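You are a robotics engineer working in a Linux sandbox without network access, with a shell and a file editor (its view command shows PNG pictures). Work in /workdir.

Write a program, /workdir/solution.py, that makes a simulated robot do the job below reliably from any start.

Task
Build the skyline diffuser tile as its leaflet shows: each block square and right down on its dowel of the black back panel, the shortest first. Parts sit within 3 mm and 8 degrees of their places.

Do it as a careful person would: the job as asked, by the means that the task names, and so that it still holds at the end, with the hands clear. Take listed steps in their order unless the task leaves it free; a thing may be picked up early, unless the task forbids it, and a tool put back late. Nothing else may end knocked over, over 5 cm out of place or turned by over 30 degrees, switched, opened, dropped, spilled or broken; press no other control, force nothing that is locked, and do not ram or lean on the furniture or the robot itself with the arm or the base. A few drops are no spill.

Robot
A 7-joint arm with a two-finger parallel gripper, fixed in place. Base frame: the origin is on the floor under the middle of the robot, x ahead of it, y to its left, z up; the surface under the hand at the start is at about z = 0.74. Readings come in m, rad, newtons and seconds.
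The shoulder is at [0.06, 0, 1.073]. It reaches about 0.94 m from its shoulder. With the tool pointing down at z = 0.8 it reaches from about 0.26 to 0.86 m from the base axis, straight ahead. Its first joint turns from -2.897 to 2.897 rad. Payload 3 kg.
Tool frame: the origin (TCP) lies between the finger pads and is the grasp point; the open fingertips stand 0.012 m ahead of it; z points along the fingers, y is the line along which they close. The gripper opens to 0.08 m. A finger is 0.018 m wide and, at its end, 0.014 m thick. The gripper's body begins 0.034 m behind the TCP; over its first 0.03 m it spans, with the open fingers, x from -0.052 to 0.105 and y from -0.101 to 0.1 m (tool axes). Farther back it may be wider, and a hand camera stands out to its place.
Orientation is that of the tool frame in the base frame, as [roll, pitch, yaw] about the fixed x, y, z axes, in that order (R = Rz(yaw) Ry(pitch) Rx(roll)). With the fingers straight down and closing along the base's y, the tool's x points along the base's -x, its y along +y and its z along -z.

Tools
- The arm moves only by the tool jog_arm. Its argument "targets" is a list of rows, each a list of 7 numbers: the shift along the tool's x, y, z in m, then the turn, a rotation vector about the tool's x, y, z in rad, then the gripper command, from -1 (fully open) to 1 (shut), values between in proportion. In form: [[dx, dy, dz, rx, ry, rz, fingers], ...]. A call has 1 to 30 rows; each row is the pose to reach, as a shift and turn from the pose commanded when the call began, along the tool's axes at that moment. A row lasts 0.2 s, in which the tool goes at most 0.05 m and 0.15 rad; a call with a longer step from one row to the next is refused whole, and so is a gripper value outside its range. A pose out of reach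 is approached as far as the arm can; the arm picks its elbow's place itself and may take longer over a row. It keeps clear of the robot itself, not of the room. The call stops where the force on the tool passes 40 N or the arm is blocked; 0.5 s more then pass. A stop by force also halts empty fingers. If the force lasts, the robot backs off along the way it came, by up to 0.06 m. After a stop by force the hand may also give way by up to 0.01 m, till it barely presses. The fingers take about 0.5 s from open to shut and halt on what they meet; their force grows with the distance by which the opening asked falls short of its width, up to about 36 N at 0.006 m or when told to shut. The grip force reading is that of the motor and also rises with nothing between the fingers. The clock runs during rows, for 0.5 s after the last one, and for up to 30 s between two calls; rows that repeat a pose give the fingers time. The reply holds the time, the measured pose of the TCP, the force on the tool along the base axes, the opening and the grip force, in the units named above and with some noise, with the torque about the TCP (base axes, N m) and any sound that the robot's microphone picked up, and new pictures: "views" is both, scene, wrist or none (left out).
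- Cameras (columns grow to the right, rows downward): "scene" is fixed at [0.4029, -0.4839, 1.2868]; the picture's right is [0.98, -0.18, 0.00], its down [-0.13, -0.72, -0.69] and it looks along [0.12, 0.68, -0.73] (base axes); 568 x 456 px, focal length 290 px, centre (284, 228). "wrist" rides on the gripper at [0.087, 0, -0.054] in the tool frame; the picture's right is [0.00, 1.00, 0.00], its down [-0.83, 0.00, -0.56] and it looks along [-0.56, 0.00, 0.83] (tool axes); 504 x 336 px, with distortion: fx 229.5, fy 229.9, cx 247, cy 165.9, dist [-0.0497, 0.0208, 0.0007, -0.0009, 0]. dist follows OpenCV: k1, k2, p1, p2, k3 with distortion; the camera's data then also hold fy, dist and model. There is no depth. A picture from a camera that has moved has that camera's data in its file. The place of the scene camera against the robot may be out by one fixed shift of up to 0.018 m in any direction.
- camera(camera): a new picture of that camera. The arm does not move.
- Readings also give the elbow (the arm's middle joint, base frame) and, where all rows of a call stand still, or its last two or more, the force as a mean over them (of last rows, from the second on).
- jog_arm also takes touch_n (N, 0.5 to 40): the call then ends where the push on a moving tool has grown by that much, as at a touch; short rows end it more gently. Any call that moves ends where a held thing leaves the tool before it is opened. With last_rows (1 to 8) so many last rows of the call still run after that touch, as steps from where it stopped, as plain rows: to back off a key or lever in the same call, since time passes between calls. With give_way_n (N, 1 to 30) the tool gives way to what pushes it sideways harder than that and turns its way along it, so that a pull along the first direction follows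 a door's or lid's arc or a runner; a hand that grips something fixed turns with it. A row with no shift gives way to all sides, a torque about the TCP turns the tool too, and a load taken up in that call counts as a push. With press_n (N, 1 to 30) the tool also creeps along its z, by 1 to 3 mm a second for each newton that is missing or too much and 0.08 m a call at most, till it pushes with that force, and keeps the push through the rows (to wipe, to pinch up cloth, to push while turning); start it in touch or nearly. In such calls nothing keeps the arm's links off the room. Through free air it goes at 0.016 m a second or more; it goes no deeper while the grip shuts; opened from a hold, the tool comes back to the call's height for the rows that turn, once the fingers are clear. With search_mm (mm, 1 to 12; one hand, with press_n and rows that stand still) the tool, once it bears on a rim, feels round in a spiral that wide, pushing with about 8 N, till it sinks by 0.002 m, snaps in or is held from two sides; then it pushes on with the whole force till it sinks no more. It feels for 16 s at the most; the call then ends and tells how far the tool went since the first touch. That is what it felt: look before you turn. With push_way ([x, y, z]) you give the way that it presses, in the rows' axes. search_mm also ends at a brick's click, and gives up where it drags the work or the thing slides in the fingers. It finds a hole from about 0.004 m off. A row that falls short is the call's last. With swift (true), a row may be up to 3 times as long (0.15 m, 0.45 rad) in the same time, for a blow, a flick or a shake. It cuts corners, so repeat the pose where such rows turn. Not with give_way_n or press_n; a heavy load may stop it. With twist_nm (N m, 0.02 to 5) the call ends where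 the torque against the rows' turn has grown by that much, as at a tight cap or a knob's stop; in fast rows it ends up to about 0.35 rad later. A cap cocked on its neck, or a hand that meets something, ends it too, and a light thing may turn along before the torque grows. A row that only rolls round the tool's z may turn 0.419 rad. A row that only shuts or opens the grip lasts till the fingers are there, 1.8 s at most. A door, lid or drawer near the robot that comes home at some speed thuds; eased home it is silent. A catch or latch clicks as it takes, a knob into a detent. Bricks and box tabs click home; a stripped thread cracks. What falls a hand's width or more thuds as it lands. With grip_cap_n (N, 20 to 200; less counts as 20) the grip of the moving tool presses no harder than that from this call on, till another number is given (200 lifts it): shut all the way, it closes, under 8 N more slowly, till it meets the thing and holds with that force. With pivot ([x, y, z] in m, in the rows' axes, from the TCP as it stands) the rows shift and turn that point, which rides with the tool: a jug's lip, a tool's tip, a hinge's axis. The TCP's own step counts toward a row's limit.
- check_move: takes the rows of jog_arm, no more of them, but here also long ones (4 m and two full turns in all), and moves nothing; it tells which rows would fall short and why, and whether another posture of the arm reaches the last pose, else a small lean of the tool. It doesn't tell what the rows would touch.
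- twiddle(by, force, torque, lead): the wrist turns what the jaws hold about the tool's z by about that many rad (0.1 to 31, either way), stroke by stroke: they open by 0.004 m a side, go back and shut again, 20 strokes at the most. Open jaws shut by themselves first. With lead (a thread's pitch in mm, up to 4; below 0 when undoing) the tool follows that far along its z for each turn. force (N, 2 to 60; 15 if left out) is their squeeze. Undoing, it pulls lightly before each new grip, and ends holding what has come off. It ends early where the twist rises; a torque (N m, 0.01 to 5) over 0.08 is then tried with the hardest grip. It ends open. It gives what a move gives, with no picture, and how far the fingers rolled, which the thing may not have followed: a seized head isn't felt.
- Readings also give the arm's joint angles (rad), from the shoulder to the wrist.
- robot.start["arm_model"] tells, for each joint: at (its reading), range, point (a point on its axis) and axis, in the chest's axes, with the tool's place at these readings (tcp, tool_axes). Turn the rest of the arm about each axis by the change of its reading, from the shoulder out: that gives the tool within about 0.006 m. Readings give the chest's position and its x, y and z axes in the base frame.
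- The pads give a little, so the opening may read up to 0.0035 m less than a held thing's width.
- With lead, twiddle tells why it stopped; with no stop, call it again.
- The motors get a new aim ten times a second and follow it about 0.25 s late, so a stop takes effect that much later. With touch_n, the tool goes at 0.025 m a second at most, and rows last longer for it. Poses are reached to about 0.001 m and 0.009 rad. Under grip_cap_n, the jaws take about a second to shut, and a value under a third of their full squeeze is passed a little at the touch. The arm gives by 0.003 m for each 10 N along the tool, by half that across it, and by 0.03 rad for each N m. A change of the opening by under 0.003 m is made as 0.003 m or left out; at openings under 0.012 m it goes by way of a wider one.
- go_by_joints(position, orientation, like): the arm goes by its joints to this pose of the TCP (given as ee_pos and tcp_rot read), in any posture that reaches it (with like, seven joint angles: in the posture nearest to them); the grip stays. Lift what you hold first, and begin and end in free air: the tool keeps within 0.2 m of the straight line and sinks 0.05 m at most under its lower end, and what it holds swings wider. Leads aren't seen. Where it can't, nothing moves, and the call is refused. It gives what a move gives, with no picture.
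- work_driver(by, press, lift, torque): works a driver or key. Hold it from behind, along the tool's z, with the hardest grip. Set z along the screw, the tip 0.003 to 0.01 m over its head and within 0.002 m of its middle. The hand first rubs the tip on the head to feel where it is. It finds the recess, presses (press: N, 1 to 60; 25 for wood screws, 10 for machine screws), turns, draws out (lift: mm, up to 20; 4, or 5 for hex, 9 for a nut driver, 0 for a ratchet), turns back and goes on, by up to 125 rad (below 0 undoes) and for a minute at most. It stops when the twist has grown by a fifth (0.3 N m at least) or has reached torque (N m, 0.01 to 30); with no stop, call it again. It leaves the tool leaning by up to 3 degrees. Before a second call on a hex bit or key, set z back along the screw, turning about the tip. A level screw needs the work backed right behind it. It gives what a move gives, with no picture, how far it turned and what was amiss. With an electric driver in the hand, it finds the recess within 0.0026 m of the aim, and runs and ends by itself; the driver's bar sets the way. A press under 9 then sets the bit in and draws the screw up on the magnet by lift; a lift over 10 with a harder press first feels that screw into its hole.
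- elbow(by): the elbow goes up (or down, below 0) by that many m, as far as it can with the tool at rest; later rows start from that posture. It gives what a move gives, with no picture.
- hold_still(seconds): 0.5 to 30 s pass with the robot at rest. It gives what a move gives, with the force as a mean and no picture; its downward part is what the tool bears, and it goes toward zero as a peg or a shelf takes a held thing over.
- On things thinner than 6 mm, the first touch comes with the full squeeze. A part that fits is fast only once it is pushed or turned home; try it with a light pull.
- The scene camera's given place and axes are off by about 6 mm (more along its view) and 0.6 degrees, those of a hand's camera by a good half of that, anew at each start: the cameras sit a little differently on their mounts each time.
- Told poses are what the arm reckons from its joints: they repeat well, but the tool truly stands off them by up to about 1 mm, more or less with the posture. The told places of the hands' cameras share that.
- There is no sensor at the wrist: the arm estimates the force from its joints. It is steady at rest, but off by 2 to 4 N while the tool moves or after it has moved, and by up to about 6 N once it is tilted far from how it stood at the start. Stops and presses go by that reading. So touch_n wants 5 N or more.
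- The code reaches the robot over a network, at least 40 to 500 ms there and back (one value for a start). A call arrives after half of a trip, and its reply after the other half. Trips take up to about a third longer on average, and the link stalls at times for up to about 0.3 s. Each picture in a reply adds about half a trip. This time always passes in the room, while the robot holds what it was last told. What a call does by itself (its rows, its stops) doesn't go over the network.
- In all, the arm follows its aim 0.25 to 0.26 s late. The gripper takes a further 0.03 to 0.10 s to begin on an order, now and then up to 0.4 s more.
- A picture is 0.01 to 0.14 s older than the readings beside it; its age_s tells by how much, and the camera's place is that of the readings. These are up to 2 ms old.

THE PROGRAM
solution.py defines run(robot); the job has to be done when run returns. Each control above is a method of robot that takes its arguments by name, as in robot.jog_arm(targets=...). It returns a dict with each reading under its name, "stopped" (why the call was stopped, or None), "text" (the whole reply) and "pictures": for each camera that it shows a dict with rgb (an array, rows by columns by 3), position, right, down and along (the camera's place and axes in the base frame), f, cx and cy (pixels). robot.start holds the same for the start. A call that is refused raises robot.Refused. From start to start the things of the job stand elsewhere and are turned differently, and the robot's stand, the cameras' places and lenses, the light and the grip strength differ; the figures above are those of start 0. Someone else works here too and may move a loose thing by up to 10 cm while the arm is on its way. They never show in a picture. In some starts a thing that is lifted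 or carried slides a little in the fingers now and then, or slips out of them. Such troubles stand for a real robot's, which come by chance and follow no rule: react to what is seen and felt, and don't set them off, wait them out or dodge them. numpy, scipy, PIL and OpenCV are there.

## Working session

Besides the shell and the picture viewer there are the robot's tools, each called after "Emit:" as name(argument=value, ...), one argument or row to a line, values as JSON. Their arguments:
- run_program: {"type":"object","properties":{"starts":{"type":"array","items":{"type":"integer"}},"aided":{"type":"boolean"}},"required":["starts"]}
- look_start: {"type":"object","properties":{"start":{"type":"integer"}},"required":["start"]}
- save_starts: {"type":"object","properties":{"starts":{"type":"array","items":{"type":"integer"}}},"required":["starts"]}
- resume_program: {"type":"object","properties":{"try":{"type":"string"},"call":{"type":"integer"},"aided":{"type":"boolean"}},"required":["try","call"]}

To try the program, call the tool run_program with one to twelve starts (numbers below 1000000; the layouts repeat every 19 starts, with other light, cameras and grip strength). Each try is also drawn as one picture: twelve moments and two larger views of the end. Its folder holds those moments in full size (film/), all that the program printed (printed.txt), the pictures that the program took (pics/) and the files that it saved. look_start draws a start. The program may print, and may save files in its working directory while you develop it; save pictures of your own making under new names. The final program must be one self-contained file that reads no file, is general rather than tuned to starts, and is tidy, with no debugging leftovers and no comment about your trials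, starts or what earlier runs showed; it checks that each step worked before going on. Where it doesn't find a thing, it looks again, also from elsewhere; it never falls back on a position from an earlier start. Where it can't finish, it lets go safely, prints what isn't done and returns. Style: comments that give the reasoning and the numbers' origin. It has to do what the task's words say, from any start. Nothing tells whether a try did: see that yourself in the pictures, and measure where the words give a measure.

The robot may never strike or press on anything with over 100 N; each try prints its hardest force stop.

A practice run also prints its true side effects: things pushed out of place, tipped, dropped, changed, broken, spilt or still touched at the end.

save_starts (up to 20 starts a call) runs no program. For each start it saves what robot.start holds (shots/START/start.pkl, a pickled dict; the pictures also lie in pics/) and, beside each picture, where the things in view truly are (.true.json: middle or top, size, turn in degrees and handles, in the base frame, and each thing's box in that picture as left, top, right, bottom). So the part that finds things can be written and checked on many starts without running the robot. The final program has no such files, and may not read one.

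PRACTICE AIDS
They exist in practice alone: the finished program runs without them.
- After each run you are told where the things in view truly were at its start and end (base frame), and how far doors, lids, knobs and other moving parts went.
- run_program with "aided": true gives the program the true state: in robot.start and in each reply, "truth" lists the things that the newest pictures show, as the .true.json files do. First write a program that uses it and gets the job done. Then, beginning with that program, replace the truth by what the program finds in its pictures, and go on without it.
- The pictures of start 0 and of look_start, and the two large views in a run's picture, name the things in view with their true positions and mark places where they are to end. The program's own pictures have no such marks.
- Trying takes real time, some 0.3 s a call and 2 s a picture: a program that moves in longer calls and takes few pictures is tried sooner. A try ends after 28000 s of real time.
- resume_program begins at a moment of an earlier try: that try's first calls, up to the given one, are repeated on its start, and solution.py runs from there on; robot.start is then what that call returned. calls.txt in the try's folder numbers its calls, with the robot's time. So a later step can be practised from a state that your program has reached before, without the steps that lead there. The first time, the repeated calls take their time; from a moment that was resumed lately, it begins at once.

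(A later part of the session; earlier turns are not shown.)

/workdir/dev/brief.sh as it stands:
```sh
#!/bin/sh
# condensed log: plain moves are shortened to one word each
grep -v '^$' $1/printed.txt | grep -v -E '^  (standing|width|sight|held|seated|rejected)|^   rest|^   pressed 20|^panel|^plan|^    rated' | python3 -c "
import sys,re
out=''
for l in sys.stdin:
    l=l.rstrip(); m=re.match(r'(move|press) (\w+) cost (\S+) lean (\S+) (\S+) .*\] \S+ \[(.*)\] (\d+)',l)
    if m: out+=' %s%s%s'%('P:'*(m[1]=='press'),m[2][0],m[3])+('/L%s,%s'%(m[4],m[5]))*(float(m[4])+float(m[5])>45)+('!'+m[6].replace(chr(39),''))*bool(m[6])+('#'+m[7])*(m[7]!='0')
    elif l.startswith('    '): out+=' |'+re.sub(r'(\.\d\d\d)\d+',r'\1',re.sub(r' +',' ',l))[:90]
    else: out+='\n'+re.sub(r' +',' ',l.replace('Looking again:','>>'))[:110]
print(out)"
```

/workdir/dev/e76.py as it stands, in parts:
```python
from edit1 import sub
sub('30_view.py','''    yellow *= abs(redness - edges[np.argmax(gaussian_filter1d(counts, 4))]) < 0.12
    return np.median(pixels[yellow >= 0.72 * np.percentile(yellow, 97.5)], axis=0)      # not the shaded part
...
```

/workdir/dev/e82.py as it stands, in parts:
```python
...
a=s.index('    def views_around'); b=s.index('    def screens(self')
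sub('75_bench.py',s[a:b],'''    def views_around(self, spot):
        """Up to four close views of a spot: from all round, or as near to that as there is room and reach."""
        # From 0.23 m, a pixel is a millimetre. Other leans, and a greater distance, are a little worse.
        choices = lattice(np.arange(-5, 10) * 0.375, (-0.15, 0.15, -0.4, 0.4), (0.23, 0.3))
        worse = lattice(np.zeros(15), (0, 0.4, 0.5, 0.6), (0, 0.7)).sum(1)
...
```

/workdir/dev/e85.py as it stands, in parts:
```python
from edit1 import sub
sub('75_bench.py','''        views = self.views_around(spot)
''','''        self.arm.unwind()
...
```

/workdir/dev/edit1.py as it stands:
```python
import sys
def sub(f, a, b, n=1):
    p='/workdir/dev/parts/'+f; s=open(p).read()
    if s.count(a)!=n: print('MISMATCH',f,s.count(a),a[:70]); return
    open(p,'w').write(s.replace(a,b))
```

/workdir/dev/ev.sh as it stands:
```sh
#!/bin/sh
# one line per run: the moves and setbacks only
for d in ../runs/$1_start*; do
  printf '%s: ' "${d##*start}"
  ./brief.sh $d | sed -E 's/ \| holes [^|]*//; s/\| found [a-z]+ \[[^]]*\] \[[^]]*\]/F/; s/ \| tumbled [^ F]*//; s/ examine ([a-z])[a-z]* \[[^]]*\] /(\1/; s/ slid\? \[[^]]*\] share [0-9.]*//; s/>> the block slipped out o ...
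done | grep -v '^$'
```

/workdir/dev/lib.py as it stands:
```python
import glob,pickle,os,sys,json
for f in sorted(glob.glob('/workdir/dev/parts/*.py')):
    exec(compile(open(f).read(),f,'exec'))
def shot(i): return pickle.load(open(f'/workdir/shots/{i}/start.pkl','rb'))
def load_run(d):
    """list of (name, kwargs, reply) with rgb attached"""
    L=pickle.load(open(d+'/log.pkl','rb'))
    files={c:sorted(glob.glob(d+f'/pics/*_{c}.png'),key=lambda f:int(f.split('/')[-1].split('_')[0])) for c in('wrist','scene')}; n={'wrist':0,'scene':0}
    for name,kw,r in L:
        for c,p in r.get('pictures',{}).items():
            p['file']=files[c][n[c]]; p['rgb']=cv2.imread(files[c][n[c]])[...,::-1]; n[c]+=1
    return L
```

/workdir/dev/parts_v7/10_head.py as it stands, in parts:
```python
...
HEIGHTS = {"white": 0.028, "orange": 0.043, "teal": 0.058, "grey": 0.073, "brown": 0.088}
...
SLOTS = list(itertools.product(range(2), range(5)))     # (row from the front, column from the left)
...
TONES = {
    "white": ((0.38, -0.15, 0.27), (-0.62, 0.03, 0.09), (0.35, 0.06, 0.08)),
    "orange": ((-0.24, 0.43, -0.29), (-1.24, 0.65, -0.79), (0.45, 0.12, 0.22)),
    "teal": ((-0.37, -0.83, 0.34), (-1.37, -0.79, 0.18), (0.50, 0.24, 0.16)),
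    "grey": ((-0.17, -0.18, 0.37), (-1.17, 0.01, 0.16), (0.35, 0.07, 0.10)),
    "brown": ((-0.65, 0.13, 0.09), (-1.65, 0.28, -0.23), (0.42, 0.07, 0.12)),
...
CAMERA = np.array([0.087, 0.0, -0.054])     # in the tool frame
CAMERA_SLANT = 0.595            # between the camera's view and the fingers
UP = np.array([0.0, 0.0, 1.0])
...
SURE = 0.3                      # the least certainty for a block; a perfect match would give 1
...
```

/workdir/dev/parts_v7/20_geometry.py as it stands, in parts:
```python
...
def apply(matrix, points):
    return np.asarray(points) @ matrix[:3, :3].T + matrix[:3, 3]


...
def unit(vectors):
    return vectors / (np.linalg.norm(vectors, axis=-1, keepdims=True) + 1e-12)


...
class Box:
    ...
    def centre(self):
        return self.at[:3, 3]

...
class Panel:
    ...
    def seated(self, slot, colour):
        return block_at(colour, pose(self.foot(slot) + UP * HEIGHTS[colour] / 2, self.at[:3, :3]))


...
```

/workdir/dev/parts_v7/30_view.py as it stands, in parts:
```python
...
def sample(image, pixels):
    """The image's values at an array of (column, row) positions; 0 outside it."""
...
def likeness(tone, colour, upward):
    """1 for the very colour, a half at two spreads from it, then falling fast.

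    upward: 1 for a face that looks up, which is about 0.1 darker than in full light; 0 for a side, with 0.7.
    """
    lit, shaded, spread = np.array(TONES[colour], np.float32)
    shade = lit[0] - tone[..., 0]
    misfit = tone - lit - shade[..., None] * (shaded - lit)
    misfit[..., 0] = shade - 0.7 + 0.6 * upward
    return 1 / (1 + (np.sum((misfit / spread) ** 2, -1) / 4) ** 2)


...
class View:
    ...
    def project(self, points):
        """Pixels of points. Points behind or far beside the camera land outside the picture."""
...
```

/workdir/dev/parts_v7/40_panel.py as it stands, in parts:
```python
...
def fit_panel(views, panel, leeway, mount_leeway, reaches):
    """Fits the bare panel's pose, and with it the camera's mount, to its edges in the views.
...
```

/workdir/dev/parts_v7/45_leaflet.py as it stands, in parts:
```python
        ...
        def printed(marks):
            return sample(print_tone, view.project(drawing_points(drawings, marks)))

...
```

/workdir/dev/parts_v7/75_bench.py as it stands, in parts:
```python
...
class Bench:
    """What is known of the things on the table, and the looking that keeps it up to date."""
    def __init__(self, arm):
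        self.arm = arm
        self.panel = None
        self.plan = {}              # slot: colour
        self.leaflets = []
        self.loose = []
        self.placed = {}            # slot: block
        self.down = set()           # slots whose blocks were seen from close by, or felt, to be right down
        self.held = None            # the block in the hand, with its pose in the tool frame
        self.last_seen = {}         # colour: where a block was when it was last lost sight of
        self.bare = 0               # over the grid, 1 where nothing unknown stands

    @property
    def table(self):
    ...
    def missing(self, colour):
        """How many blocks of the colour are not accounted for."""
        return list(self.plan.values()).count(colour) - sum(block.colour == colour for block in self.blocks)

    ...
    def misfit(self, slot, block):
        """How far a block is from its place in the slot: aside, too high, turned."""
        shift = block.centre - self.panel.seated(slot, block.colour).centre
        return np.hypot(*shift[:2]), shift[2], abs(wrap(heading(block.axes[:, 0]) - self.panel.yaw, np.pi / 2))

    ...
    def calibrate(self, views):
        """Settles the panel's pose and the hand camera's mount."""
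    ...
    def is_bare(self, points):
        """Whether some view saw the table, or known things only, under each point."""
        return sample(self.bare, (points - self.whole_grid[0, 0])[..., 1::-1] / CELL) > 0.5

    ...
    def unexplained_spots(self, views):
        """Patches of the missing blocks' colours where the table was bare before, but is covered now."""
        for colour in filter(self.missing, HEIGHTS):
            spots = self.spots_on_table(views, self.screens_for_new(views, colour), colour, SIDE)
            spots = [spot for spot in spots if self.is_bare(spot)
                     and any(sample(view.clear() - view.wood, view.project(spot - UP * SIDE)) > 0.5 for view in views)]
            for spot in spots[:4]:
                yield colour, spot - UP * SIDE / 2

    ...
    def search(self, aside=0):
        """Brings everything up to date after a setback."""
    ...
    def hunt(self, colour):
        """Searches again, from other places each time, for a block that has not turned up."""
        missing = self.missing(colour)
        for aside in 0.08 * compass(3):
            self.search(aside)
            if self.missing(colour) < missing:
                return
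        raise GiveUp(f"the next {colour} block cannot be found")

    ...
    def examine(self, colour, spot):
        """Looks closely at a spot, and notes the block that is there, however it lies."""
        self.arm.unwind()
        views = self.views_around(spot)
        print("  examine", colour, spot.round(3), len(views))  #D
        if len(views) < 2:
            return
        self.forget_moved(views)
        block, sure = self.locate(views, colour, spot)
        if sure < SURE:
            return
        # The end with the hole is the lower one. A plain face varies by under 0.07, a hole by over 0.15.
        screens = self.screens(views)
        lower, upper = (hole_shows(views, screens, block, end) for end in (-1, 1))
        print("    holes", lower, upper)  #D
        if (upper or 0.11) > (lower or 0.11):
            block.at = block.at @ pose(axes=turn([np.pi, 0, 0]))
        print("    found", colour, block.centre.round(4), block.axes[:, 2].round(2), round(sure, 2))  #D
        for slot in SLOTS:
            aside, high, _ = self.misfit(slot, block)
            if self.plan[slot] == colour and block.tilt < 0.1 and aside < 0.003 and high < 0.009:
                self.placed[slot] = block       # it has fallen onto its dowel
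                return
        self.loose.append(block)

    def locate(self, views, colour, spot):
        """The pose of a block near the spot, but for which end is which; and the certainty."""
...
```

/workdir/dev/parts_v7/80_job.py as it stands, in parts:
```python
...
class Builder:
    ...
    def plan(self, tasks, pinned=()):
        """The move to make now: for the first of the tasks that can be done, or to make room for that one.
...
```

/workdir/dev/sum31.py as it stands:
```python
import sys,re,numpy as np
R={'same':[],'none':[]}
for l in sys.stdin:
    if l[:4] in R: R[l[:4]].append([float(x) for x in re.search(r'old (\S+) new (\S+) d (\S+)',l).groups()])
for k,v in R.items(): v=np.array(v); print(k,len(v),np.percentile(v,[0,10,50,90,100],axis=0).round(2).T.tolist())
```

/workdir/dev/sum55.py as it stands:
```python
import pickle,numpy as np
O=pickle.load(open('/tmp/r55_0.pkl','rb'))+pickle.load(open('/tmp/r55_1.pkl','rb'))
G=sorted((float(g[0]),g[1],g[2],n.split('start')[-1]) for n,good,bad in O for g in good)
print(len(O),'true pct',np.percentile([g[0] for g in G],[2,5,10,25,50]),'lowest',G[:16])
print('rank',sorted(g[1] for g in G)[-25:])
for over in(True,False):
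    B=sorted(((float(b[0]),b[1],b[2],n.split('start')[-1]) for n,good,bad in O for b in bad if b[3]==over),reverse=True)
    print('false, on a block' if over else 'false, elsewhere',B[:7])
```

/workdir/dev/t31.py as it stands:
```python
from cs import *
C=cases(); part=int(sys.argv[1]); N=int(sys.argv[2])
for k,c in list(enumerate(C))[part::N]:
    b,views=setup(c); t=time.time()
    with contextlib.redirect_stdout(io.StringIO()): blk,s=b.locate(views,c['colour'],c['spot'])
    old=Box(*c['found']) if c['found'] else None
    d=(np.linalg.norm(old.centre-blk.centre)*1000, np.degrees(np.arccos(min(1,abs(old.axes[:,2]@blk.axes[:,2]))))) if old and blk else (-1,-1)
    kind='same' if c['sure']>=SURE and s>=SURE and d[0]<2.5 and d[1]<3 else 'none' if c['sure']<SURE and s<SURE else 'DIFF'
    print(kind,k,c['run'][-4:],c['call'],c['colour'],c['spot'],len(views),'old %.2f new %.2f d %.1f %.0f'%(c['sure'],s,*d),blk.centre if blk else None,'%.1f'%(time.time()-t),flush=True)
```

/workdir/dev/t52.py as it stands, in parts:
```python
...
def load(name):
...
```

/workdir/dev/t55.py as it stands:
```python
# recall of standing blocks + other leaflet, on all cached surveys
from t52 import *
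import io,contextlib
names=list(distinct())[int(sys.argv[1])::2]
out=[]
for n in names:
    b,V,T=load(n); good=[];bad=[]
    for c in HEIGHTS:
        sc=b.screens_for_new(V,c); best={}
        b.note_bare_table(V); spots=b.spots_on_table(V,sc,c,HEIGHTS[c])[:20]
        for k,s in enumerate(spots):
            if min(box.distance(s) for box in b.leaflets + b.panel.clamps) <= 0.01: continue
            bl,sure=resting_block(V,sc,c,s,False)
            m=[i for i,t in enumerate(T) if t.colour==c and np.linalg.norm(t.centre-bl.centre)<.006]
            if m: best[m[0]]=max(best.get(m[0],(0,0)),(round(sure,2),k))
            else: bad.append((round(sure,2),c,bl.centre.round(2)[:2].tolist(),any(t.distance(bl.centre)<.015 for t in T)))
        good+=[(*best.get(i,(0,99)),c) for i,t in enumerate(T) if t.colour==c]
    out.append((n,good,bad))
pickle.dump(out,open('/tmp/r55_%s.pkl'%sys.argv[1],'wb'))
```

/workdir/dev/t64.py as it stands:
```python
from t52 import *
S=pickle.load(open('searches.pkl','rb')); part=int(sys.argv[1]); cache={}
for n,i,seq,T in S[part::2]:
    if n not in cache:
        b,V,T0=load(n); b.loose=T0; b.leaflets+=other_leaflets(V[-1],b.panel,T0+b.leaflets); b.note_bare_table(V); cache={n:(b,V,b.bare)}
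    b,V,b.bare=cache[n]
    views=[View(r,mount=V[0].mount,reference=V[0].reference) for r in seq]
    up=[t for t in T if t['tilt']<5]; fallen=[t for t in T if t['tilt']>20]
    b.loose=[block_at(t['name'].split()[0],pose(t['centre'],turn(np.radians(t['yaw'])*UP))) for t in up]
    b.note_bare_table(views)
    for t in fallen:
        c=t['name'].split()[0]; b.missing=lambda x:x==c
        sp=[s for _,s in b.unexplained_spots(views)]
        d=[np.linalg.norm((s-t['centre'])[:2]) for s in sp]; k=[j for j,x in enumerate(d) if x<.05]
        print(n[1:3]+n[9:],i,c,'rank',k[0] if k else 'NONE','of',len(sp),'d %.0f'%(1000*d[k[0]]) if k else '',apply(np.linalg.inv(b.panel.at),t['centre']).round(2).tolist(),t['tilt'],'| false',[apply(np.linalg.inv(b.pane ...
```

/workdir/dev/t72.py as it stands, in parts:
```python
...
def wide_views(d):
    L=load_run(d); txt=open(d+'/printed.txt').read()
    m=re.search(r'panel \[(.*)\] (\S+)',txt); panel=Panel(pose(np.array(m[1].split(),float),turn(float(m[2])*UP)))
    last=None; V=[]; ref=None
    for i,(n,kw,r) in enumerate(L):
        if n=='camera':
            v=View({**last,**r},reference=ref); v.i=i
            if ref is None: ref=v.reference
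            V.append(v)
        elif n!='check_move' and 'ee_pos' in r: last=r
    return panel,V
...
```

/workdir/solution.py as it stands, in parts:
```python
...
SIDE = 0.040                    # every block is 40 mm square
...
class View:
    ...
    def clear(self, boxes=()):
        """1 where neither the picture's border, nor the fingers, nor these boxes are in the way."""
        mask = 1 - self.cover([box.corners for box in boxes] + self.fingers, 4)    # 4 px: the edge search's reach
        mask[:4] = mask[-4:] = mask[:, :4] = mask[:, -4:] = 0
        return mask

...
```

View /tmp/o.png

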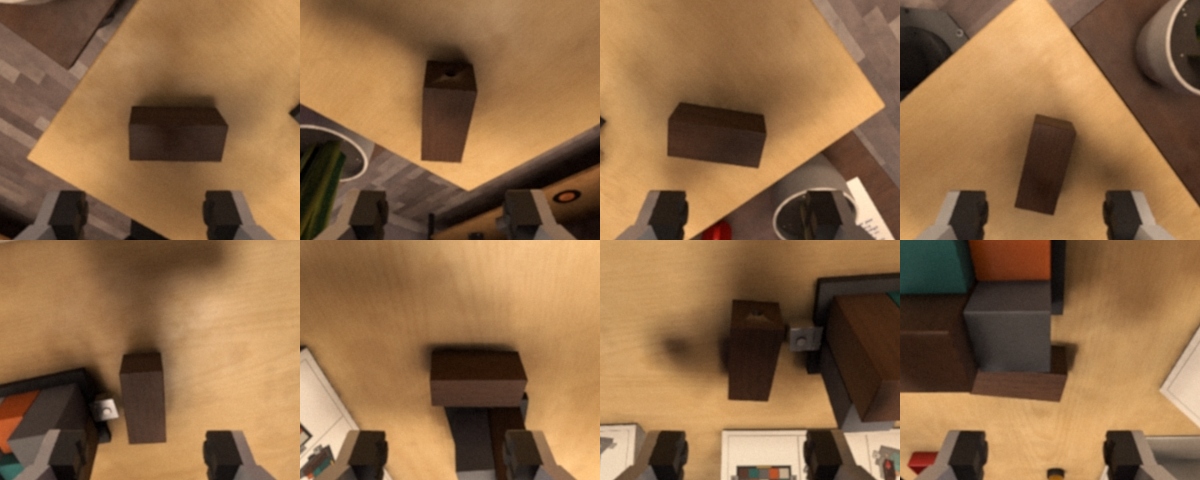

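```bash
cd /workdir/dev; export OMP_NUM_THREADS=1 OPENBLAS_NUM_THREADS=1; cat cs.py | head -30; ls cases | wc -l; cat > t79.py <<'E'
# tones of faces in close views of blocks found by examine
from t72 import *
SIGHT=np.array([-np.sin(CAMERA_SLANT+0.08),0,np.cos(CAMERA_SLANT+0.08)])
rows=[]
for d in sorted(glob.glob('../runs/02[4-7]_*')):
    txt=open(d+'/printed.txt').read()
    segs=txt.split('  examine ')[1:]
    if not segs: continue
    panel,V=wide_views(d); pos=0
    for seg in segs:
        m=re.match(r'(\w+) \[(.*)\] (\d)',seg); spot=np.array(m[2].split(),float); n=int(m[3])
        ks=[k for k in range(pos,len(V)) if min(np.linalg.norm(apply(V[k].tool,CAMERA+x*SIGHT)-spot) for x in (.23,.3))<.007][:n]
        if len(ks)<n or n==0: continue
        pos=ks[-1]+1
        f=re.search(r'found (\w+) \[(.*)\] \[(.*)\] (\S+)',re.split(r'\n(?=move|press|Looking|Stopping)',seg)[0])
        if not f: continue
        c=np.array(f[2].split(),float); z=unit(np.array(f[3].split(),float)); col=f[1]
        if abs(z[2])>.98: top=c+UP*HEIGHTS[col]/2; 
        elif abs(z[2])<.05: top=c+UP*.02
        else: continue
        if z[2]<-.9: continue
        for k in ks:
            v=V[k]; rows.append((list(HEIGHTS).index(col),1,int(d.split('start')[1]),*sample(v.tone,v.project(top[None]))[0]))
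            if abs(z[2])<.05:
                for s in (-1,1):
                    nrm=s*np.cross(z,UP)
                    if unit(v.eye-c)@nrm>.35: rows.append((list(HEIGHTS).index(col),0,int(d.split('start')[1]),*sample(v.tone,v.project((c+nrm*.02)[None]))[0]))
np.save('tones_close.npy',np.array(rows))
E
python3 t79.py; cat > t80.py <<'E'
from lib import *
for name in ('tones_close.npy','tones.npy'):
    R=np.load(name); print(name)
    for k,c in enumerate(HEIGHTS):
        for top in (1,0):
            r=R[(R[:,0]==k)&(R[:,1]==top)][:,3:]; like=likeness(r.astype(np.float32),c,top)
            lit=TONES[c][0]; shade=lit[0]-r[:,0]
            ok=np.ones(len(r),bool)
            for _ in range(5):
                P=[np.polyfit(shade[ok],r[ok,j],1) for j in (1,2)]; res=np.array([r[:,j]-np.polyval(p,shade) for j,p in zip((1,2),P)]); sd=1.48*np.median(abs(res),1); ok=(abs(res)<3*sd[:,None]).all(0)
            print('%-6s top%d n%4d shade'%(c,top,len(r)),np.percentile(shade,[5,50,95]).round(2),'red',P[0][::-1].round(2),'blue',P[1][::-1].round(2),'sd',sd.round(2),'like',np.percentile(like,[10,25,50]).round(2))
E
python3 t80.py
```

```text
from lib import *
import time,io,contextlib
np.set_printoptions(suppress=True,linewidth=200,precision=3)
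def cases(pat='*'):
    return [c for f in sorted(glob.glob('/workdir/dev/cases/%s.pkl'%pat)) for c in pickle.load(open(f,'rb'))]
def setup(c):
    b=Bench(None); b.panel=Panel(c['panel']); b.plan=c['plan']
    b.leaflets=[Box(*x) for x in c['leaflets']]; b.loose=[Box(*x) for x in c['loose']]; b.placed={s:Box(*x) for s,x in c['placed'].items()}
    d=c['run']
    ref=table_colour(cv2.imread(sorted(glob.glob(d+'/pics/*_wrist.png'))[1])[...,::-1].astype(np.float32)) if os.environ.get('FIX','1')=='1' else None
    return b,[View(r,mount=c['mount'],reference=ref) for r in c['replies']]
def draw(views,boxes,out,masks=None,sc=1.0,cols=2):
    ims=[]
    for k,v in enumerate(views):
        im=np.clip(v.rgb*1.3,0,255)[...,::-1].copy()
        if masks is not None: im[...,0]=np.where(masks[k]<0.5,np.minimum(im[...,0]+70,255),im[...,0])
        im=cv2.resize(im.astype(np.uint8),None,fx=sc,fy=sc)
        for box,col in boxes:
            P=v.project(box.corners)*sc
            for i in range(8):
                for j in (1,2,4):
                    if i&j==0: cv2.line(im,tuple(np.rint(P[i]).astype(int).tolist()),tuple(np.rint(P[i|j]).astype(int).tolist()),col,1)
        ims.append(im)
    while len(ims)%cols: ims.append(ims[0]*0)
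    cv2.imwrite(out,np.vstack([np.hstack(ims[k:k+cols]) for k in range(0,len(ims),cols)]))
10
tones_close.npy
white  top1 n 111 shade [0.03 0.25 0.93] red [-0.15  0.12] blue [ 0.27 -0.06] sd [0.03 0.06] like [0.39 0.75 0.93]
white  top0 n  24 shade [0.66 1.08 1.56] red [-0.16  0.18] blue [ 0.22 -0.13] sd [0.04 0.08] like [0.18 0.4  0.82]
orange top1 n 136 shade [-0.04  0.27  0.94] red [0.43 0.18] blue [-0.25 -0.44] sd [0.03 0.12] like [0.66 0.91 0.98]
orange top0 n  36 shade [0.53 1.14 1.53] red [0.4  0.22] blue [-0.24 -0.45] sd [0.04 0.17] like [0.52 0.71 0.83]
teal   top1 n 120 shade [0.   0.25 0.73] red [-0.81 -0.26] blue [ 0.36 -0.05] sd [0.11 0.06] like [0.65 0.94 0.98]
teal   top0 n  23 shade [0.89 1.22 1.54] red [-0.39 -0.26] blue [ 0.2  -0.03] sd [0.13 0.06] like [0.61 0.74 0.9 ]
grey   top1 n 242 shade [0.04 0.35 0.89] red [-0.17  0.07] blue [ 0.35 -0.04] sd [0.02 0.03] like [0.23 0.54 0.9 ]
grey   top0 n  37 shade [0.82 1.16 1.61] red [-0.18  0.16] blue [ 0.34 -0.16] sd [0.05 0.07] like [0.29 0.6  0.74]
brown  top1 n 163 shade [-0.07  0.23  0.78] red [0.1  0.13] blue [ 0.14 -0.08] sd [0.04 0.05] like [0.3  0.52 0.87]
brown  top0 n  34 shade [0.58 1.08 1.46] red [0.1  0.17] blue [ 0.05 -0.23] sd [0.04 0.08] like [0.5  0.57 0.79]
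tones.npy
white  top1 n 338 shade [-0.09  0.02  0.23] red [-0.15  0.22] blue [ 0.27 -0.21] sd [0.03 0.03] like [0.88 0.98 0.99]
white  top0 n 183 shade [0.55 0.82 1.18] red [-0.11  0.14] blue [ 0.27 -0.18] sd [0.03 0.05] like [0.65 0.89 0.97]
orange top1 n 353 shade [-0.15  0.02  0.22] red [0.42 0.25] blue [-0.28 -0.23] sd [0.03 0.06] like [0.98 0.99 1.  ]
orange top0 n 189 shade [0.51 0.79 1.23] red [0.51 0.13] blue [-0.46 -0.31] sd [0.02 0.08] like [0.87 0.97 0.99]
teal   top1 n 341 shade [-0.16  0.04  0.34] red [-0.82 -0.09] blue [ 0.35 -0.13] sd [0.05 0.03] like [0.99 1.   1.  ]
teal   top0 n 279 shade [0.52 0.75 1.22] red [-0.89  0.12] blue [ 0.34 -0.16] sd [0.07 0.04] like [0.96 0.99 1.  ]
grey   top1 n 345 shade [-0.16  0.02  0.36] red [-0.16  0.  ] blue [0.35 0.02] sd [0.04 0.05] like [0.78 0.89 0.97]
grey   top0 n 318 shade [0.37 0.62 1.08] red [-0.22  0.25] blue [ 0.4  -0.26] sd [0.04 0.05] like [0.76 0.89 0.97]
brown  top1 n 344 shade [-0.22  0.04  0.51] red [0.12 0.15] blue [ 0.12 -0.17] sd [0.03 0.04] like [0.83 0.94 0.98]
brown  top0 n 280 shade [0.26 0.55 0.93] red [0.13 0.14] blue [ 0.03 -0.24] sd [0.03 0.05] like [0.87 0.96 0.98]
```

```bash
cd /workdir/dev; export OMP_NUM_THREADS=1 OPENBLAS_NUM_THREADS=1; cat > t81.py <<'E'
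from t72 import *
import lib,io,contextlib
SIGHT=np.array([-np.sin(CAMERA_SLANT+0.08),0,np.cos(CAMERA_SLANT+0.08)])
panel,V=wide_views('../runs/027_start3024')
b=Bench(None); b.panel=panel; b.plan=dict(zip(SLOTS,'white orange grey teal brown teal brown white orange grey'.split()))
b.placed={s:panel.seated(s,c) for s,c in b.plan.items() if s!=(0,4)}
with contextlib.redirect_stdout(io.StringIO()): b.calibrate(V[:8])  if False else None
mv=V[:8]; _=fit_panel(mv,panel,[0.001,0.001,0,0,0,0.003],[0.005]*3+[0.01]*3,(8,5,3,2,1.5))
for spot in ([0.382,0.353,0.76],[0.577,-0.04,0.76],[0.487,-0.067,0.76],[0.468,-0.115,0.784]):
    spot=np.array(spot); vs=[v for v in V if min(np.linalg.norm(apply(v.tool,CAMERA+d*SIGHT)-spot) for d in (.23,.3))<.007][-4:]
    for v in vs: v.mount=mv[0].mount
    with contextlib.redirect_stdout(io.StringIO()): blk,s=b.locate(vs,'brown',spot)
    print(spot,blk.centre.round(3),round(s,2))
E
python3 t81.py; (python3 t31.py 0 2 > /tmp/b0 & python3 t31.py 1 2 > /tmp/b1; wait); cat /tmp/b0 /tmp/b1 | python3 sum31.py; grep -h DIFF /tmp/b0 /tmp/b1 | cut -c1-130
cat > e86.py <<'E'
from edit1 import sub
sub('30_view.py','''    upward: 1 for a face that looks up, which is about 0.1 darker than in full light; 0 for a side, with 0.7.
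    """''','''    upward: 0 for a side, which is about 0.7 darker than in full light; 1 for a top, with 0.15.
    A top gets little light from the wood, so its hue changes with the shade less than half as much.
    """''')
sub('30_view.py','''    misfit = tone - lit - shade[..., None] * (shaded - lit)
    misfit[..., 0] = shade - 0.7 + 0.6 * upward
''','''    misfit = tone - lit - (shade * (1 - 0.6 * upward))[..., None] * (shaded - lit)
    misfit[..., 0] = shade - 0.7 + 0.55 * upward
''')
E
python3 e86.py; echo AFTER; python3 t81.py; python3 t80.py | grep top1 | awk '{print $1,$(NF-2),$(NF-1),$NF}'
```

```text
[0.382 0.353 0.76 ] [0.401 0.333 0.761] 0.22
[ 0.577 -0.04   0.76 ] [0.518 0.055 0.798] 0.39
[ 0.487 -0.067  0.76 ] [ 0.487 -0.068  0.762] 0.5
[ 0.468 -0.115  0.784] [ 0.468 -0.117  0.786] 0.42
same 67 [[0.34, 0.5, 0.64, 0.78, 0.91], [0.43, 0.55, 0.67, 0.81, 0.91], [0.0, 0.0, 0.0, 0.2, 0.9]]
none 57 [[0.0, 0.02, 0.07, 0.22, 0.29], [-0.02, 0.0, 0.03, 0.09, 0.14], [-1.0, -1.0, 90.1, 143.04, 245.5]]
DIFF 28 1008 475 orange [0.509 0.011 0.76 ] 4 old 0.13 new 0.39 d 8.7 0 [0.519 0.026 0.774] 4.2
DIFF 34 1008 602 white [ 0.749 -0.001  0.76 ] 4 old 0.43 new 0.00 d -1.0 -1 None 5.5
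DIFF 36 1008 646 orange [0.521 0.023 0.762] 4 old 0.21 new 0.46 d 0.6 0 [0.518 0.026 0.773] 4.0
DIFF 42 1008 778 orange [0.521 0.024 0.762] 4 old 0.21 new 0.44 d 0.6 0 [0.518 0.026 0.773] 4.3
DIFF 98 1014 618 brown [0.347 0.589 0.76 ] 4 old 0.24 new 0.36 d 33.9 90 [0.309 0.579 0.785] 5.4
DIFF 57 1008 1119 orange [0.523 0.031 0.762] 4 old 0.51 new 0.60 d 2.6 77 [0.519 0.026 0.773] 1.8
DIFF 107 1014 764 brown [0.344 0.589 0.76 ] 4 old 0.05 new 0.40 d 61.8 90 [0.309 0.578 0.785] 5.6
DIFF 115 1014 897 brown [0.347 0.589 0.76 ] 4 old 0.19 new 0.42 d 33.7 90 [0.309 0.579 0.785] 5.6
DIFF 123 1014 1033 brown [0.344 0.586 0.76 ] 4 old 0.22 new 0.39 d 34.0 89 [0.309 0.579 0.785] 6.0
AFTER
[0.382 0.353 0.76 ] [0.401 0.333 0.761] 0.27
[ 0.577 -0.04   0.76 ] [0.518 0.055 0.798] 0.42
[ 0.487 -0.067  0.76 ] [ 0.487 -0.068  0.762] 0.49
[ 0.468 -0.115  0.784] [ 0.468 -0.117  0.786] 0.44
white [0.55 0.81 0.96]
orange [0.58 0.93 0.99]
teal [0.78 0.95 0.99]
grey [0.54 0.84 0.96]
brown [0.62 0.78 0.94]
white [0.83 0.96 0.99]
orange 0.99 1. ]
teal 0.99 1. ]
grey [0.84 0.92 0.97]
brown [0.83 0.95 0.98]
```

```bash
cd /workdir/dev; export OMP_NUM_THREADS=1 OPENBLAS_NUM_THREADS=1; cat > e87.py <<'E'
from edit1 import sub
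sub('75_bench.py','''        self.bare = 0               # over the grid, 1 where nothing unknown stands
''','''        self.bare = 0               # over the grid, 1 where nothing unknown stands
        self.sure = SURE            # the certainty that a close look has to give
''')
sub('75_bench.py','''        missing = self.missing(colour)
        for aside''','''        missing = self.missing(colour)
        self.sure = 0.7 * SURE      # it may lie in deep shade; other things still rate well below this
        for aside''')
sub('75_bench.py','''        if sure < SURE:
            return
''','''        if sure < self.sure:
            return
''')
E
python3 e87.py; sed -i 's/if s!=(0,4)/if s!=(1,1)/' t81.py; python3 t81.py;  (python3 t31.py 0 2 > /tmp/b0 & python3 t31.py 1 2 > /tmp/b1; wait); cat /tmp/b0 /tmp/b1 | python3 sum31.py; grep -h DIFF /tmp/b0 /tmp/b1 | cut -c1-130
```

```text
[0.382 0.353 0.76 ] [0.401 0.333 0.761] 0.27
[ 0.577 -0.04   0.76 ] [ 0.548 -0.032  0.762] 0.41
[ 0.487 -0.067  0.76 ] [ 0.488 -0.068  0.762] 0.51
[ 0.468 -0.115  0.784] [ 0.468 -0.117  0.786] 0.44
same 67 [[0.34, 0.5, 0.64, 0.78, 0.91], [0.35, 0.57, 0.68, 0.81, 0.91], [0.0, 0.0, 0.0, 0.2, 0.8]]
none 57 [[0.0, 0.02, 0.07, 0.22, 0.29], [-0.04, 0.0, 0.03, 0.08, 0.17], [-1.0, 9.12, 96.6, 141.1, 245.5]]
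DIFF 28 1008 475 orange [0.509 0.011 0.76 ] 4 old 0.13 new 0.39 d 8.7 0 [0.519 0.026 0.774] 4.1
DIFF 34 1008 602 white [ 0.749 -0.001  0.76 ] 4 old 0.43 new 0.02 d 154.7 27 [ 0.775 -0.125  0.85 ] 5.7
DIFF 36 1008 646 orange [0.521 0.023 0.762] 4 old 0.21 new 0.45 d 0.6 0 [0.518 0.026 0.773] 4.2
DIFF 42 1008 778 orange [0.521 0.024 0.762] 4 old 0.21 new 0.43 d 0.6 0 [0.518 0.026 0.773] 4.2
DIFF 98 1014 618 brown [0.347 0.589 0.76 ] 4 old 0.24 new 0.48 d 33.9 90 [0.309 0.579 0.785] 5.7
DIFF 57 1008 1119 orange [0.523 0.031 0.762] 4 old 0.51 new 0.58 d 2.6 77 [0.519 0.026 0.773] 4.2
DIFF 107 1014 764 brown [0.344 0.589 0.76 ] 4 old 0.05 new 0.51 d 61.8 90 [0.309 0.578 0.785] 5.7
DIFF 115 1014 897 brown [0.347 0.589 0.76 ] 4 old 0.19 new 0.53 d 33.7 90 [0.309 0.579 0.785] 5.8
DIFF 123 1014 1033 brown [0.344 0.586 0.76 ] 4 old 0.22 new 0.50 d 34.0 89 [0.309 0.579 0.785] 6.0
```

```bash
cd /workdir/dev; export OMP_NUM_THREADS=1 OPENBLAS_NUM_THREADS=1; (python3 t64.py 0 > /tmp/a0 & python3 t64.py 1 > /tmp/a1; wait); cat /tmp/a0 /tmp/a1 | awk '{print $5}' | sort | uniq -c; (python3 t55.py 0 & python3 t55.py 1; wait); python3 sum55.py | cut -c1-420
```

```text
    203 0
      8 1
Still running in the background as job /tmp/bash_jobs.1000/5d77b3eb9436 (pid 10807).
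```

```bash
cat /tmp/bash_jobs.1000/5d77b3eb9436/stdout; cd /workdir/dev; cat final.sh; ./ev.sh 027 | grep -c .; ./brief.sh ../runs/027_start3032 | cut -c1-200
```

```text
    203 0
      8 1
56 true pct [0.57 0.62 0.67 0.75 0.82] lowest [(0.0, 99, 'orange', '19'), (0.0, 99, 'white', '19'), (0.0, 99, 'white', '19'), (0.34, 0, 'white', '1015'), (0.34, 1, 'white', '2003'), (0.48, 1, 'white', '17'), (0.51, 1, 'white', '2001'), (0.54, 0, 'white', '2'), (0.56, 0, 'white', '1009'), (0.56, 1, 'grey', '18'), (0.56, 1, 'white', '1'), (0.57, 0, 'white', '2009'), (0.57, 1, 'white', '26'), (0.57, 4, 'white', '2007'),
rank [3, 3, 3, 3, 3, 3, 3, 3, 3, 4, 4, 4, 4, 4, 4, 4, 4, 4, 5, 6, 6, 6, 99, 99, 99]
false, on a block [(0.18, 'teal', [0.58, 0.25], '28'), (0.17, 'white', [0.6, 0.35], '15'), (0.17, 'white', [0.16, 0.48], '26'), (0.17, 'teal', [0.58, 0.25], '47'), (0.14, 'white', [0.54, -0.14], '23'), (0.14, 'white', [0.54, -0.14], '23'), (0.14, 'white', [0.5, 0.17], '1008')]
false, elsewhere [(0.46, 'orange', [0.79, -0.41], '19'), (0.31, 'white', [0.71, -0.01], '19'), (0.23, 'white', [0.07, 0.41], '2001'), (0.23, 'brown', [0.75, -0.09], '40'), (0.23, 'brown', [0.42, -0.55], '12'), (0.23, 'brown', [0.42, -0.55], '12'), (0.22, 'white', [0.67, 0.07], '19')]
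#!/bin/sh
cd /workdir/dev; cat parts/*.py | grep -v '#D$' | python3 -c "import sys; print(sys.stdin.read().rstrip())" > ../solution.py; python3 -m py_compile ../solution.py; rm -rf ../__pycache__
12
 w9.6 w6.3 o3.5 o14.1#1
 unwound [ 0.2 -0.5 0. 2.4 0. 1.3 0. ] t0.5 t0.8 g1.6 g2.7 b0.6 b0.6
10 of 10 blocks are on their dowels.
```

```bash
cd /workdir/dev; rm -rf parts_v8; cp -r parts parts_v8; ./final.sh; cd /workdir; wc -l solution.py; awk 'length>118{print FILENAME": "FNR": "length}' solution.py; python3 -m pyflakes solution.py 2>&1 | head; python3 - <<'E'
import ast,re,collections
src=open('/workdir/solution.py').read(); t=ast.parse(src)
defs=[n.name for n in ast.walk(t) if isinstance(n,(ast.FunctionDef,ast.ClassDef))]+[x.id for n in t.body if isinstance(n,ast.Assign) for tg in n.targets for x in ast.walk(tg) if isinstance(x,ast.Name)]
defs+=[a.asname or a.name for n in t.body if isinstance(n,(ast.Import,ast.ImportFrom)) for a in n.names]
print('unused:',[d for d in defs if len(re.findall(r'\b%s\b'%re.escape(d),src))<2 and d!='__init__'])
for f in ast.walk(t):
    if isinstance(f,ast.FunctionDef):
        st=[x.id for x in ast.walk(f) if isinstance(x,ast.Name) and isinstance(x.ctx,ast.Store)]+[a.arg for a in f.args.args]
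        ld={x.id for x in ast.walk(f) if isinstance(x,ast.Name) and isinstance(x.ctx,ast.Load)}
        u={s for s in st if s not in ld and s not in('_','self')}
        if u: print(f.name,u)
print([l.strip() for l in src.split('\n') if re.search(r'print\(|open\(|pickle|truth',l)])
print([l.strip() for l in src.split('\n') if re.search(r'(#|""").*\b(trial|earlier|runs?|tested|layout|starts|practice|debug)\b',l,re.I)])
E
sed -n '/^# ---.*geometry\|^# -----.*shapes/,/^# -----.*pictures/p' solution.py | head -5; cat dev/parts/40_panel.py dev/parts/45_leaflet.py | grep -v '#D$'
```

```text
2012 solution.py
solution.py: 1421: 119
python3.13: No module named pyflakes
unused: []
['print(f"Looking again: {setback}.")', 'print("Not done: no block has been placed.")', 'print(f"Not done: the {colour} block is missing from {place}.")', 'print(f"Not done: the {colour} block in {place} may not be square and right down.")', 'print(f"{len(bench.placed)} of {len(SLOTS)} blocks are on their dowels.")', 'print(f"Stopping: {reason}.")']
['"""A cuboid with its pose at its middle. A block\'s z axis runs from its hole to its top."""', 'side = np.sign(foot.mean())     # the sheet runs on from its nearer corner, out of the picture', '"""Runs through the poses. Returns False if the hand met something on the way."""']
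# ------------------------------------------------------------------------------ geometry

def pose(position=(0, 0, 0), axes=np.eye(3)):
    matrix = np.eye(4)
    matrix[:3, :3], matrix[:3, 3] = axes, position
# ------------------------------------------------------------------------------ the panel

def spot_panel(view, near, radius, cell):
    """Candidates (score, x, y, yaw): a dark, colourless rectangle with bare wood on all sides.

    The picture is laid out flat at the panel's height, in cells of the given size, once for
    each direction of the panel. Front and back are not told apart yet.
    """
    light, red, blue = np.moveaxis(view.tone, -1, 0)
    dark = ((light < -0.4) & (blue > 0.15) & (abs(red + 0.12) < 0.2)).astype(np.float32)
    ticks = np.arange(-radius - 0.14, radius + 0.14, cell)      # 0.14: half the panel and its surround
    grid = lattice(ticks, ticks, [0.0]).reshape(len(ticks), len(ticks), 3)
    centre = np.array([near[0], near[1], TABLE + PANEL[2]])
    flat = sample(np.dstack([dark, view.wood]), view.project(grid + centre))
    depth, length = PANEL[:2]

    def mean_over(image, size, shift=(0, 0)):
        mean = cv2.blur(image, tuple(max(1, round(s / cell)) for s in size[::-1]))
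        return np.roll(mean, [-round(s / cell) for s in shift], axis=(0, 1))

    found = []
    for yaw in np.arange(0, np.pi, 10 * cell):      # a step moves the panel's ends by one cell
        turned_grid = grid @ turn(yaw * UP).T
        turned = sample(flat, (turned_grid[..., 1::-1] - ticks[0]) / cell)
        score = mean_over(turned[..., 0], (depth, length)) ** 2
        for side in (-1, 1):    # strips of 16 mm; blocks and clamps may hide a part of each
            score *= np.sqrt(mean_over(turned[..., 1], (0.016, length), (side * (depth / 2 + 0.01), 0))
                             * mean_over(turned[..., 1], (depth, 0.016), (0, side * (length / 2 + 0.01))) + 1e-4)
        best = np.unravel_index(np.argmax(score), score.shape)
        found.append((score[best], *(turned_grid[best] + centre)[:2], yaw))
    distinct = []
    for candidate in sorted(found, reverse=True):
        if candidate[0] > 0.02 and all(np.hypot(*np.subtract(candidate, other)[1:3]) > 0.1 for other in distinct):
            distinct.append(candidate)
    return distinct


def panel_edges(panel, eye):
    """Points on the panel's outline, label and dowels as seen from eye.

    Returns points, tangents, the side on which each edge is lighter or warmer, that colour,
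    and 1 for the dowels' points.
    """
    eye = apply(np.linalg.inv(panel.at), eye)
    x, y = np.eye(3)[:2]
    light, warm = np.full(3, 1 / 3), np.array([1.0, 0.0, -1.0])
    half = PANEL / 2
    front = -half[0]
    marks = []
    for side in (-1, 1):
        # Where the eye sees a side of the board, the outline is that side's lower edge.
        z = -PANEL[2] * (side * eye[0] > half[0])
        marks += [((side * half[0], along, z), y, side * x, light, 0)
                  for along in np.linspace(-0.95, 0.95, 30) * half[1]
                  if side > 0 or z < 0 or abs(along) > LABEL[1] / 2 + 0.005]
        z = -PANEL[2] * (side * eye[1] > half[1])
        marks += [((along, side * half[1], z), x, side * y, light, 0)
                  for along in np.linspace(-0.9, 0.9, 18) * half[0]]
        marks += [((front + LABEL[0] / 2, side * LABEL[1] / 2, 0), x, -side * y, light, 0)]
    marks += [((front + LABEL[0], along, 0), y, -x, light, 0) for along in np.linspace(-0.45, 0.45, 10) * LABEL[1]]
    for slot in SLOTS:
        foot = apply(np.linalg.inv(panel.at), panel.foot(slot))
        away = unit((foot - eye) * (1, 1, 0))
        aside = np.cross(UP, away)
        marks += [(foot + side * aside * DOWEL[0] / 2 + UP * z, away, -side * aside, warm, 1)
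                  for side in (-1, 1) for z in (0.003, 0.008)]
    points, tangents, lighter, colours, on_dowel = (np.array(column, float) for column in zip(*marks))
    axes = panel.at[:3, :3]
    return apply(panel.at, points), tangents @ axes.T, lighter @ axes.T, colours, on_dowel


def fit_panel(views, panel, leeway, mount_leeway, reaches):
    """Fits the bare panel's pose, and with it the camera's mount, to its edges in the views.

    The panel stands still while the hand turns and tips over it, so whatever makes it seem to
    move is the mount's error. The views get the new mount. Returns the panel and the share of
    the expected edge points that were found within a pixel.
    """
    believed, first_mount = panel.at, views[0].mount
    # The last two parameters: by how many px glare widens light areas and the dowels.
    leeway = np.r_[leeway, mount_leeway, 0.3, 0.6] + 1e-9
    glare = np.zeros(2)
    for reach in reaches:
        rows, offsets, weights = [], [], []
        for view in views:
            points, tangents, lighter, colours, on_dowel = panel_edges(panel, view.eye)
            offset, strength, lever = view.find_edges(points, tangents, reach, (lighter, colours))
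            shown = sample(view.clear(panel.clamps), view.project(points)) > 0.99
            camera = -rigid_rows(points, lever, view.eye) @ np.kron(np.eye(2), view.at[:3, :3])
            kind = np.c_[1 - on_dowel, on_dowel]
            rows.append(np.c_[rigid_rows(points, lever, panel.at[:3, 3]), camera, kind][shown])
            offsets.append((offset - kind @ glare)[shown])
            weights.append(((strength > 0.05) * (1 - 0.7 * on_dowel))[shown])   # dowels are shaded unevenly
        rows, offsets, weights = (np.concatenate(part) for part in (rows, offsets, weights))
        pull = np.r_[difference(panel.at, believed), difference(views[0].mount, first_mount), -glare]
        step = robust_step(rows, offsets, weights, reach / 4, pull, leeway)
        panel, glare = Panel(nudged(panel.at, step[:6])), glare + step[12:]
        mount = views[0].mount @ pose(step[6:9], turn(step[9:12]))
        for view in views:
            view.mount = mount
    found = (weights > 0) & (abs(offsets - rows @ step) < 1)
    return panel, found.sum() / max(len(found), 20)


def recognise_panel(view, near):
    """The panel in a view from above, its front told by the yellow label; None if not there."""
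    spots = spot_panel(view, near, 0.12, 0.002)
    if not spots:
        return None
    _, x, y, yaw = spots[0]
    leeway = [0.01, 0.01, 0.005, 0, 0, 0.05]        # it lies level
    rough = Panel(pose((x, y, TABLE + PANEL[2]), turn(yaw * UP)))
    panel, _ = fit_panel([view], rough, leeway, np.zeros(6), (5, 3, 2))
    label = lattice([(LABEL[0] - PANEL[0]) / 2], np.linspace(-0.4, 0.4, 9) * LABEL[1], [0])
    front, back = (sample(view.tone, view.project(apply(panel.at, side * label)))[:, 2].mean() for side in (1, -1))
    if back < front:        # yellow has the least blue
        panel = Panel(panel.at @ QUARTER_TURNS[2])
    panel, share = fit_panel([view], panel, leeway, np.zeros(6), (3, 2))
    return panel if share > 0.5 and abs(front - back) > 0.25 else None


# ------------------------------------------------------------------------------ the leaflet

def drawing_points(drawings, marks):
    """Where marks (x, y in the panel's frame) are printed, for drawings given as (x, y, z, yaw)."""
    back, left = np.transpose(marks) * DRAWING_SCALE
    depth = back * np.sin(LEAFLET_LEAN)
    cos, sin = np.cos(drawings[:, 3:]), np.sin(drawings[:, 3:])
    offsets = np.broadcast_arrays(depth * cos - left * sin, depth * sin + left * cos, back * np.cos(LEAFLET_LEAN))
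    return drawings[:, None, :3] + np.stack(offsets, -1)


def drawing_guesses(view, print_tone, height):
    """(x, y, z, yaw) for each blot of ink that has about the size of the FROM ABOVE drawing."""
    ink = (print_tone[..., 0] < -0.5).astype(np.uint8)
    for outline in cv2.findContours(ink, cv2.RETR_LIST, cv2.CHAIN_APPROX_SIMPLE)[0]:
        if cv2.contourArea(outline) > 200:
            middle, sides, angle = cv2.minAreaRect(outline)
            angle = np.radians(angle + 90 * (sides[1] > sides[0]))
            ends = view.on_level(middle + np.outer((-0.5, 0.5), (np.cos(angle), np.sin(angle))) * max(sides), height)
            length = np.linalg.norm(ends[1] - ends[0]) / DRAWING_SCALE
            if 0.85 < length / PANEL[1] < 1.35 and 1.7 < max(sides) / min(sides) < 4:   # clamps may be included
                back = np.cross(ends[1] - ends[0], UP)
                yield np.r_[ends.mean(0), heading(back * np.sign(back @ (ends[0] - view.eye)))]


def read_leaflet(view, panel):
    """The plan {slot: colour} and the leaflet as an obstacle; None if the view does not show them."""
    # Closing the picture over the print, which is under 35 px across, leaves the bare paper with
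    # the shadows that lie on it.
    smooth = cv2.GaussianBlur(view.rgb, (0, 0), 0.7)
    paper = cv2.blur(cv2.morphologyEx(smooth, cv2.MORPH_CLOSE, np.ones((35, 35))), (15, 15))
    print_tone = tones(smooth, paper)
    within = lattice((-0.2, 0, 0.2), (-0.2, 0, 0.2)) * PITCH
    cells = np.concatenate([within + np.array([row - 0.5, 2 - column]) * PITCH for row, column in SLOTS])
    rim = np.r_[lattice((-1, 1), (-0.8, -0.5, 0.5, 0.8)), lattice((-0.7, 0.7), (-1, 1))]
    colours = list(HEIGHTS) * 2
    inks = np.array([PRINTED[colour] for colour in colours])
    for guess in drawing_guesses(view, print_tone, panel.top - PANEL[2] + DRAWING_HEIGHT):
        ticks = np.arange(-8, 9) * 0.0007       # in steps of about a pixel
        drawings = guess + lattice(ticks, ticks, [0], np.arange(-4, 5) * 0.025)

        def printed(marks):
            return sample(print_tone, view.project(drawing_points(drawings, marks)))

        # The drawing lies where it is dark just inside the panel's rim and light just outside.
        fit = (printed(rim * (PANEL[:2] / 2 + 0.008)) - printed(rim * (PANEL[:2] / 2 - 0.005)))[..., 0].mean(1)
        drawings = drawings[[np.argmax(fit)]]
        seen = printed(cells).reshape(len(SLOTS), -1, 3).mean(1)
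        misfit = np.linalg.norm((seen[:, None] - inks) / PRINT_SPREAD, axis=-1)
        _, choice = linear_sum_assignment(misfit ** 2)      # the kit has two blocks of each colour
        front, back = printed([[side * (PANEL[0] - LABEL[0]) / 2, 0] for side in (-1, 1)])[0]
        # Every square has to be within three spreads of its ink, and the yellow label at the front.
        if misfit[np.arange(len(SLOTS)), choice].max() < 3 and front[2] < back[2]:
            return {slot: colours[k] for slot, k in zip(SLOTS, choice)}, leaflet_box(view, drawings[0])
    return None


def leaflet_box(view, drawing):
    """The leaflet and the space behind it. Its long foot tells its yaw better than the drawing does."""
    def face(yaw):
        at = pose(drawing[:3], turn(yaw * UP) @ turn([0, LEAFLET_LEAN, 0]))
        return at @ pose((0, DRAWING_ASIDE, -DRAWING_HEIGHT / np.cos(LEAFLET_LEAN)))

    def foot_shows(yaw):
        foot = apply(face(yaw), lattice([0], np.linspace(-0.5, 0.5, 30) * LEAFLET[1], [0]))
        before, behind = (sample(view.tone, view.project(foot + side * turn(yaw * UP)[:, 0]))[:, 2]
                          for side in (-0.005, 0.005))
        return np.clip(behind - before, 0, 0.15).mean()     # paper is bluer than wood

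    yaw = max(drawing[3] + np.linspace(-0.1, 0.1, 21), key=foot_shows)
    return Box(face(yaw) @ pose(LEAFLET * (0.5, 0, 0.5)), LEAFLET)


def other_leaflets(view, panel, known):
    """Obstacles for other large sheets behind the panel, taken to stand like the kit's leaflet."""
    paper = (likeness(view.tone, "white", 0.7) > 0.6) & (view.wood < view.clear(known))
    paper = cv2.morphologyEx(paper.astype(np.uint8), cv2.MORPH_OPEN, np.ones((5, 5)))
    count, parts = cv2.connectedComponents(cv2.morphologyEx(paper, cv2.MORPH_CLOSE, np.ones((9, 9))))
    found = []
    for part in range(1, count):
        pixels = np.argwhere(parts == part)[:, ::-1].astype(float)
        x, y, _ = apply(np.linalg.inv(panel.at), view.on_level(pixels, panel.top - PANEL[2])).T
        foot = y[x < x.min() + 0.02]
        if len(pixels) > 4000 and np.ptp(foot) > 0.08 and x.min() > 0:      # far larger than a white block
            side = np.sign(foot.mean())     # the sheet runs on from its nearer corner, out of the picture
            middle = side * ((side * foot).min() + LEAFLET[1] / 2)
            at = panel.at @ pose((x.min(), middle, -PANEL[2]), turn([0, LEAFLET_LEAN, 0]))
            found.append(Box(at @ pose(LEAFLET * (0.5, 0, 0.5)), LEAFLET))
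    return found
```

```bash
cd /workdir/dev; sed -n 1421p ../solution.py; cat > e88.py <<'E'
from edit1 import sub
sub('75_bench.py','''            spots = [spot for spot in spots if self.is_bare(spot)
                     and any(sample(view.clear() - view.wood, view.project(spot - UP * SIDE)) > 0.5 for view in views)]
            for spot in spots[:4]:
''','''            covered = [spot for spot in spots if self.is_bare(spot) and any(
                sample(view.clear() - view.wood, view.project(spot - UP * SIDE)) > 0.5 for view in views)]
            for spot in covered[:4]:
''')
E
python3 e88.py; ./final.sh; awk 'length>118{print FNR": "length}' ../solution.py; rm -rf parts_v8; cp -r parts parts_v8; md5sum ../solution.py
```

```text
                     and any(sample(view.clear() - view.wood, view.project(spot - UP * SIDE)) > 0.5 for view in views)]
b97917914521071284c447e8e9b3abd8  ../solution.py
```

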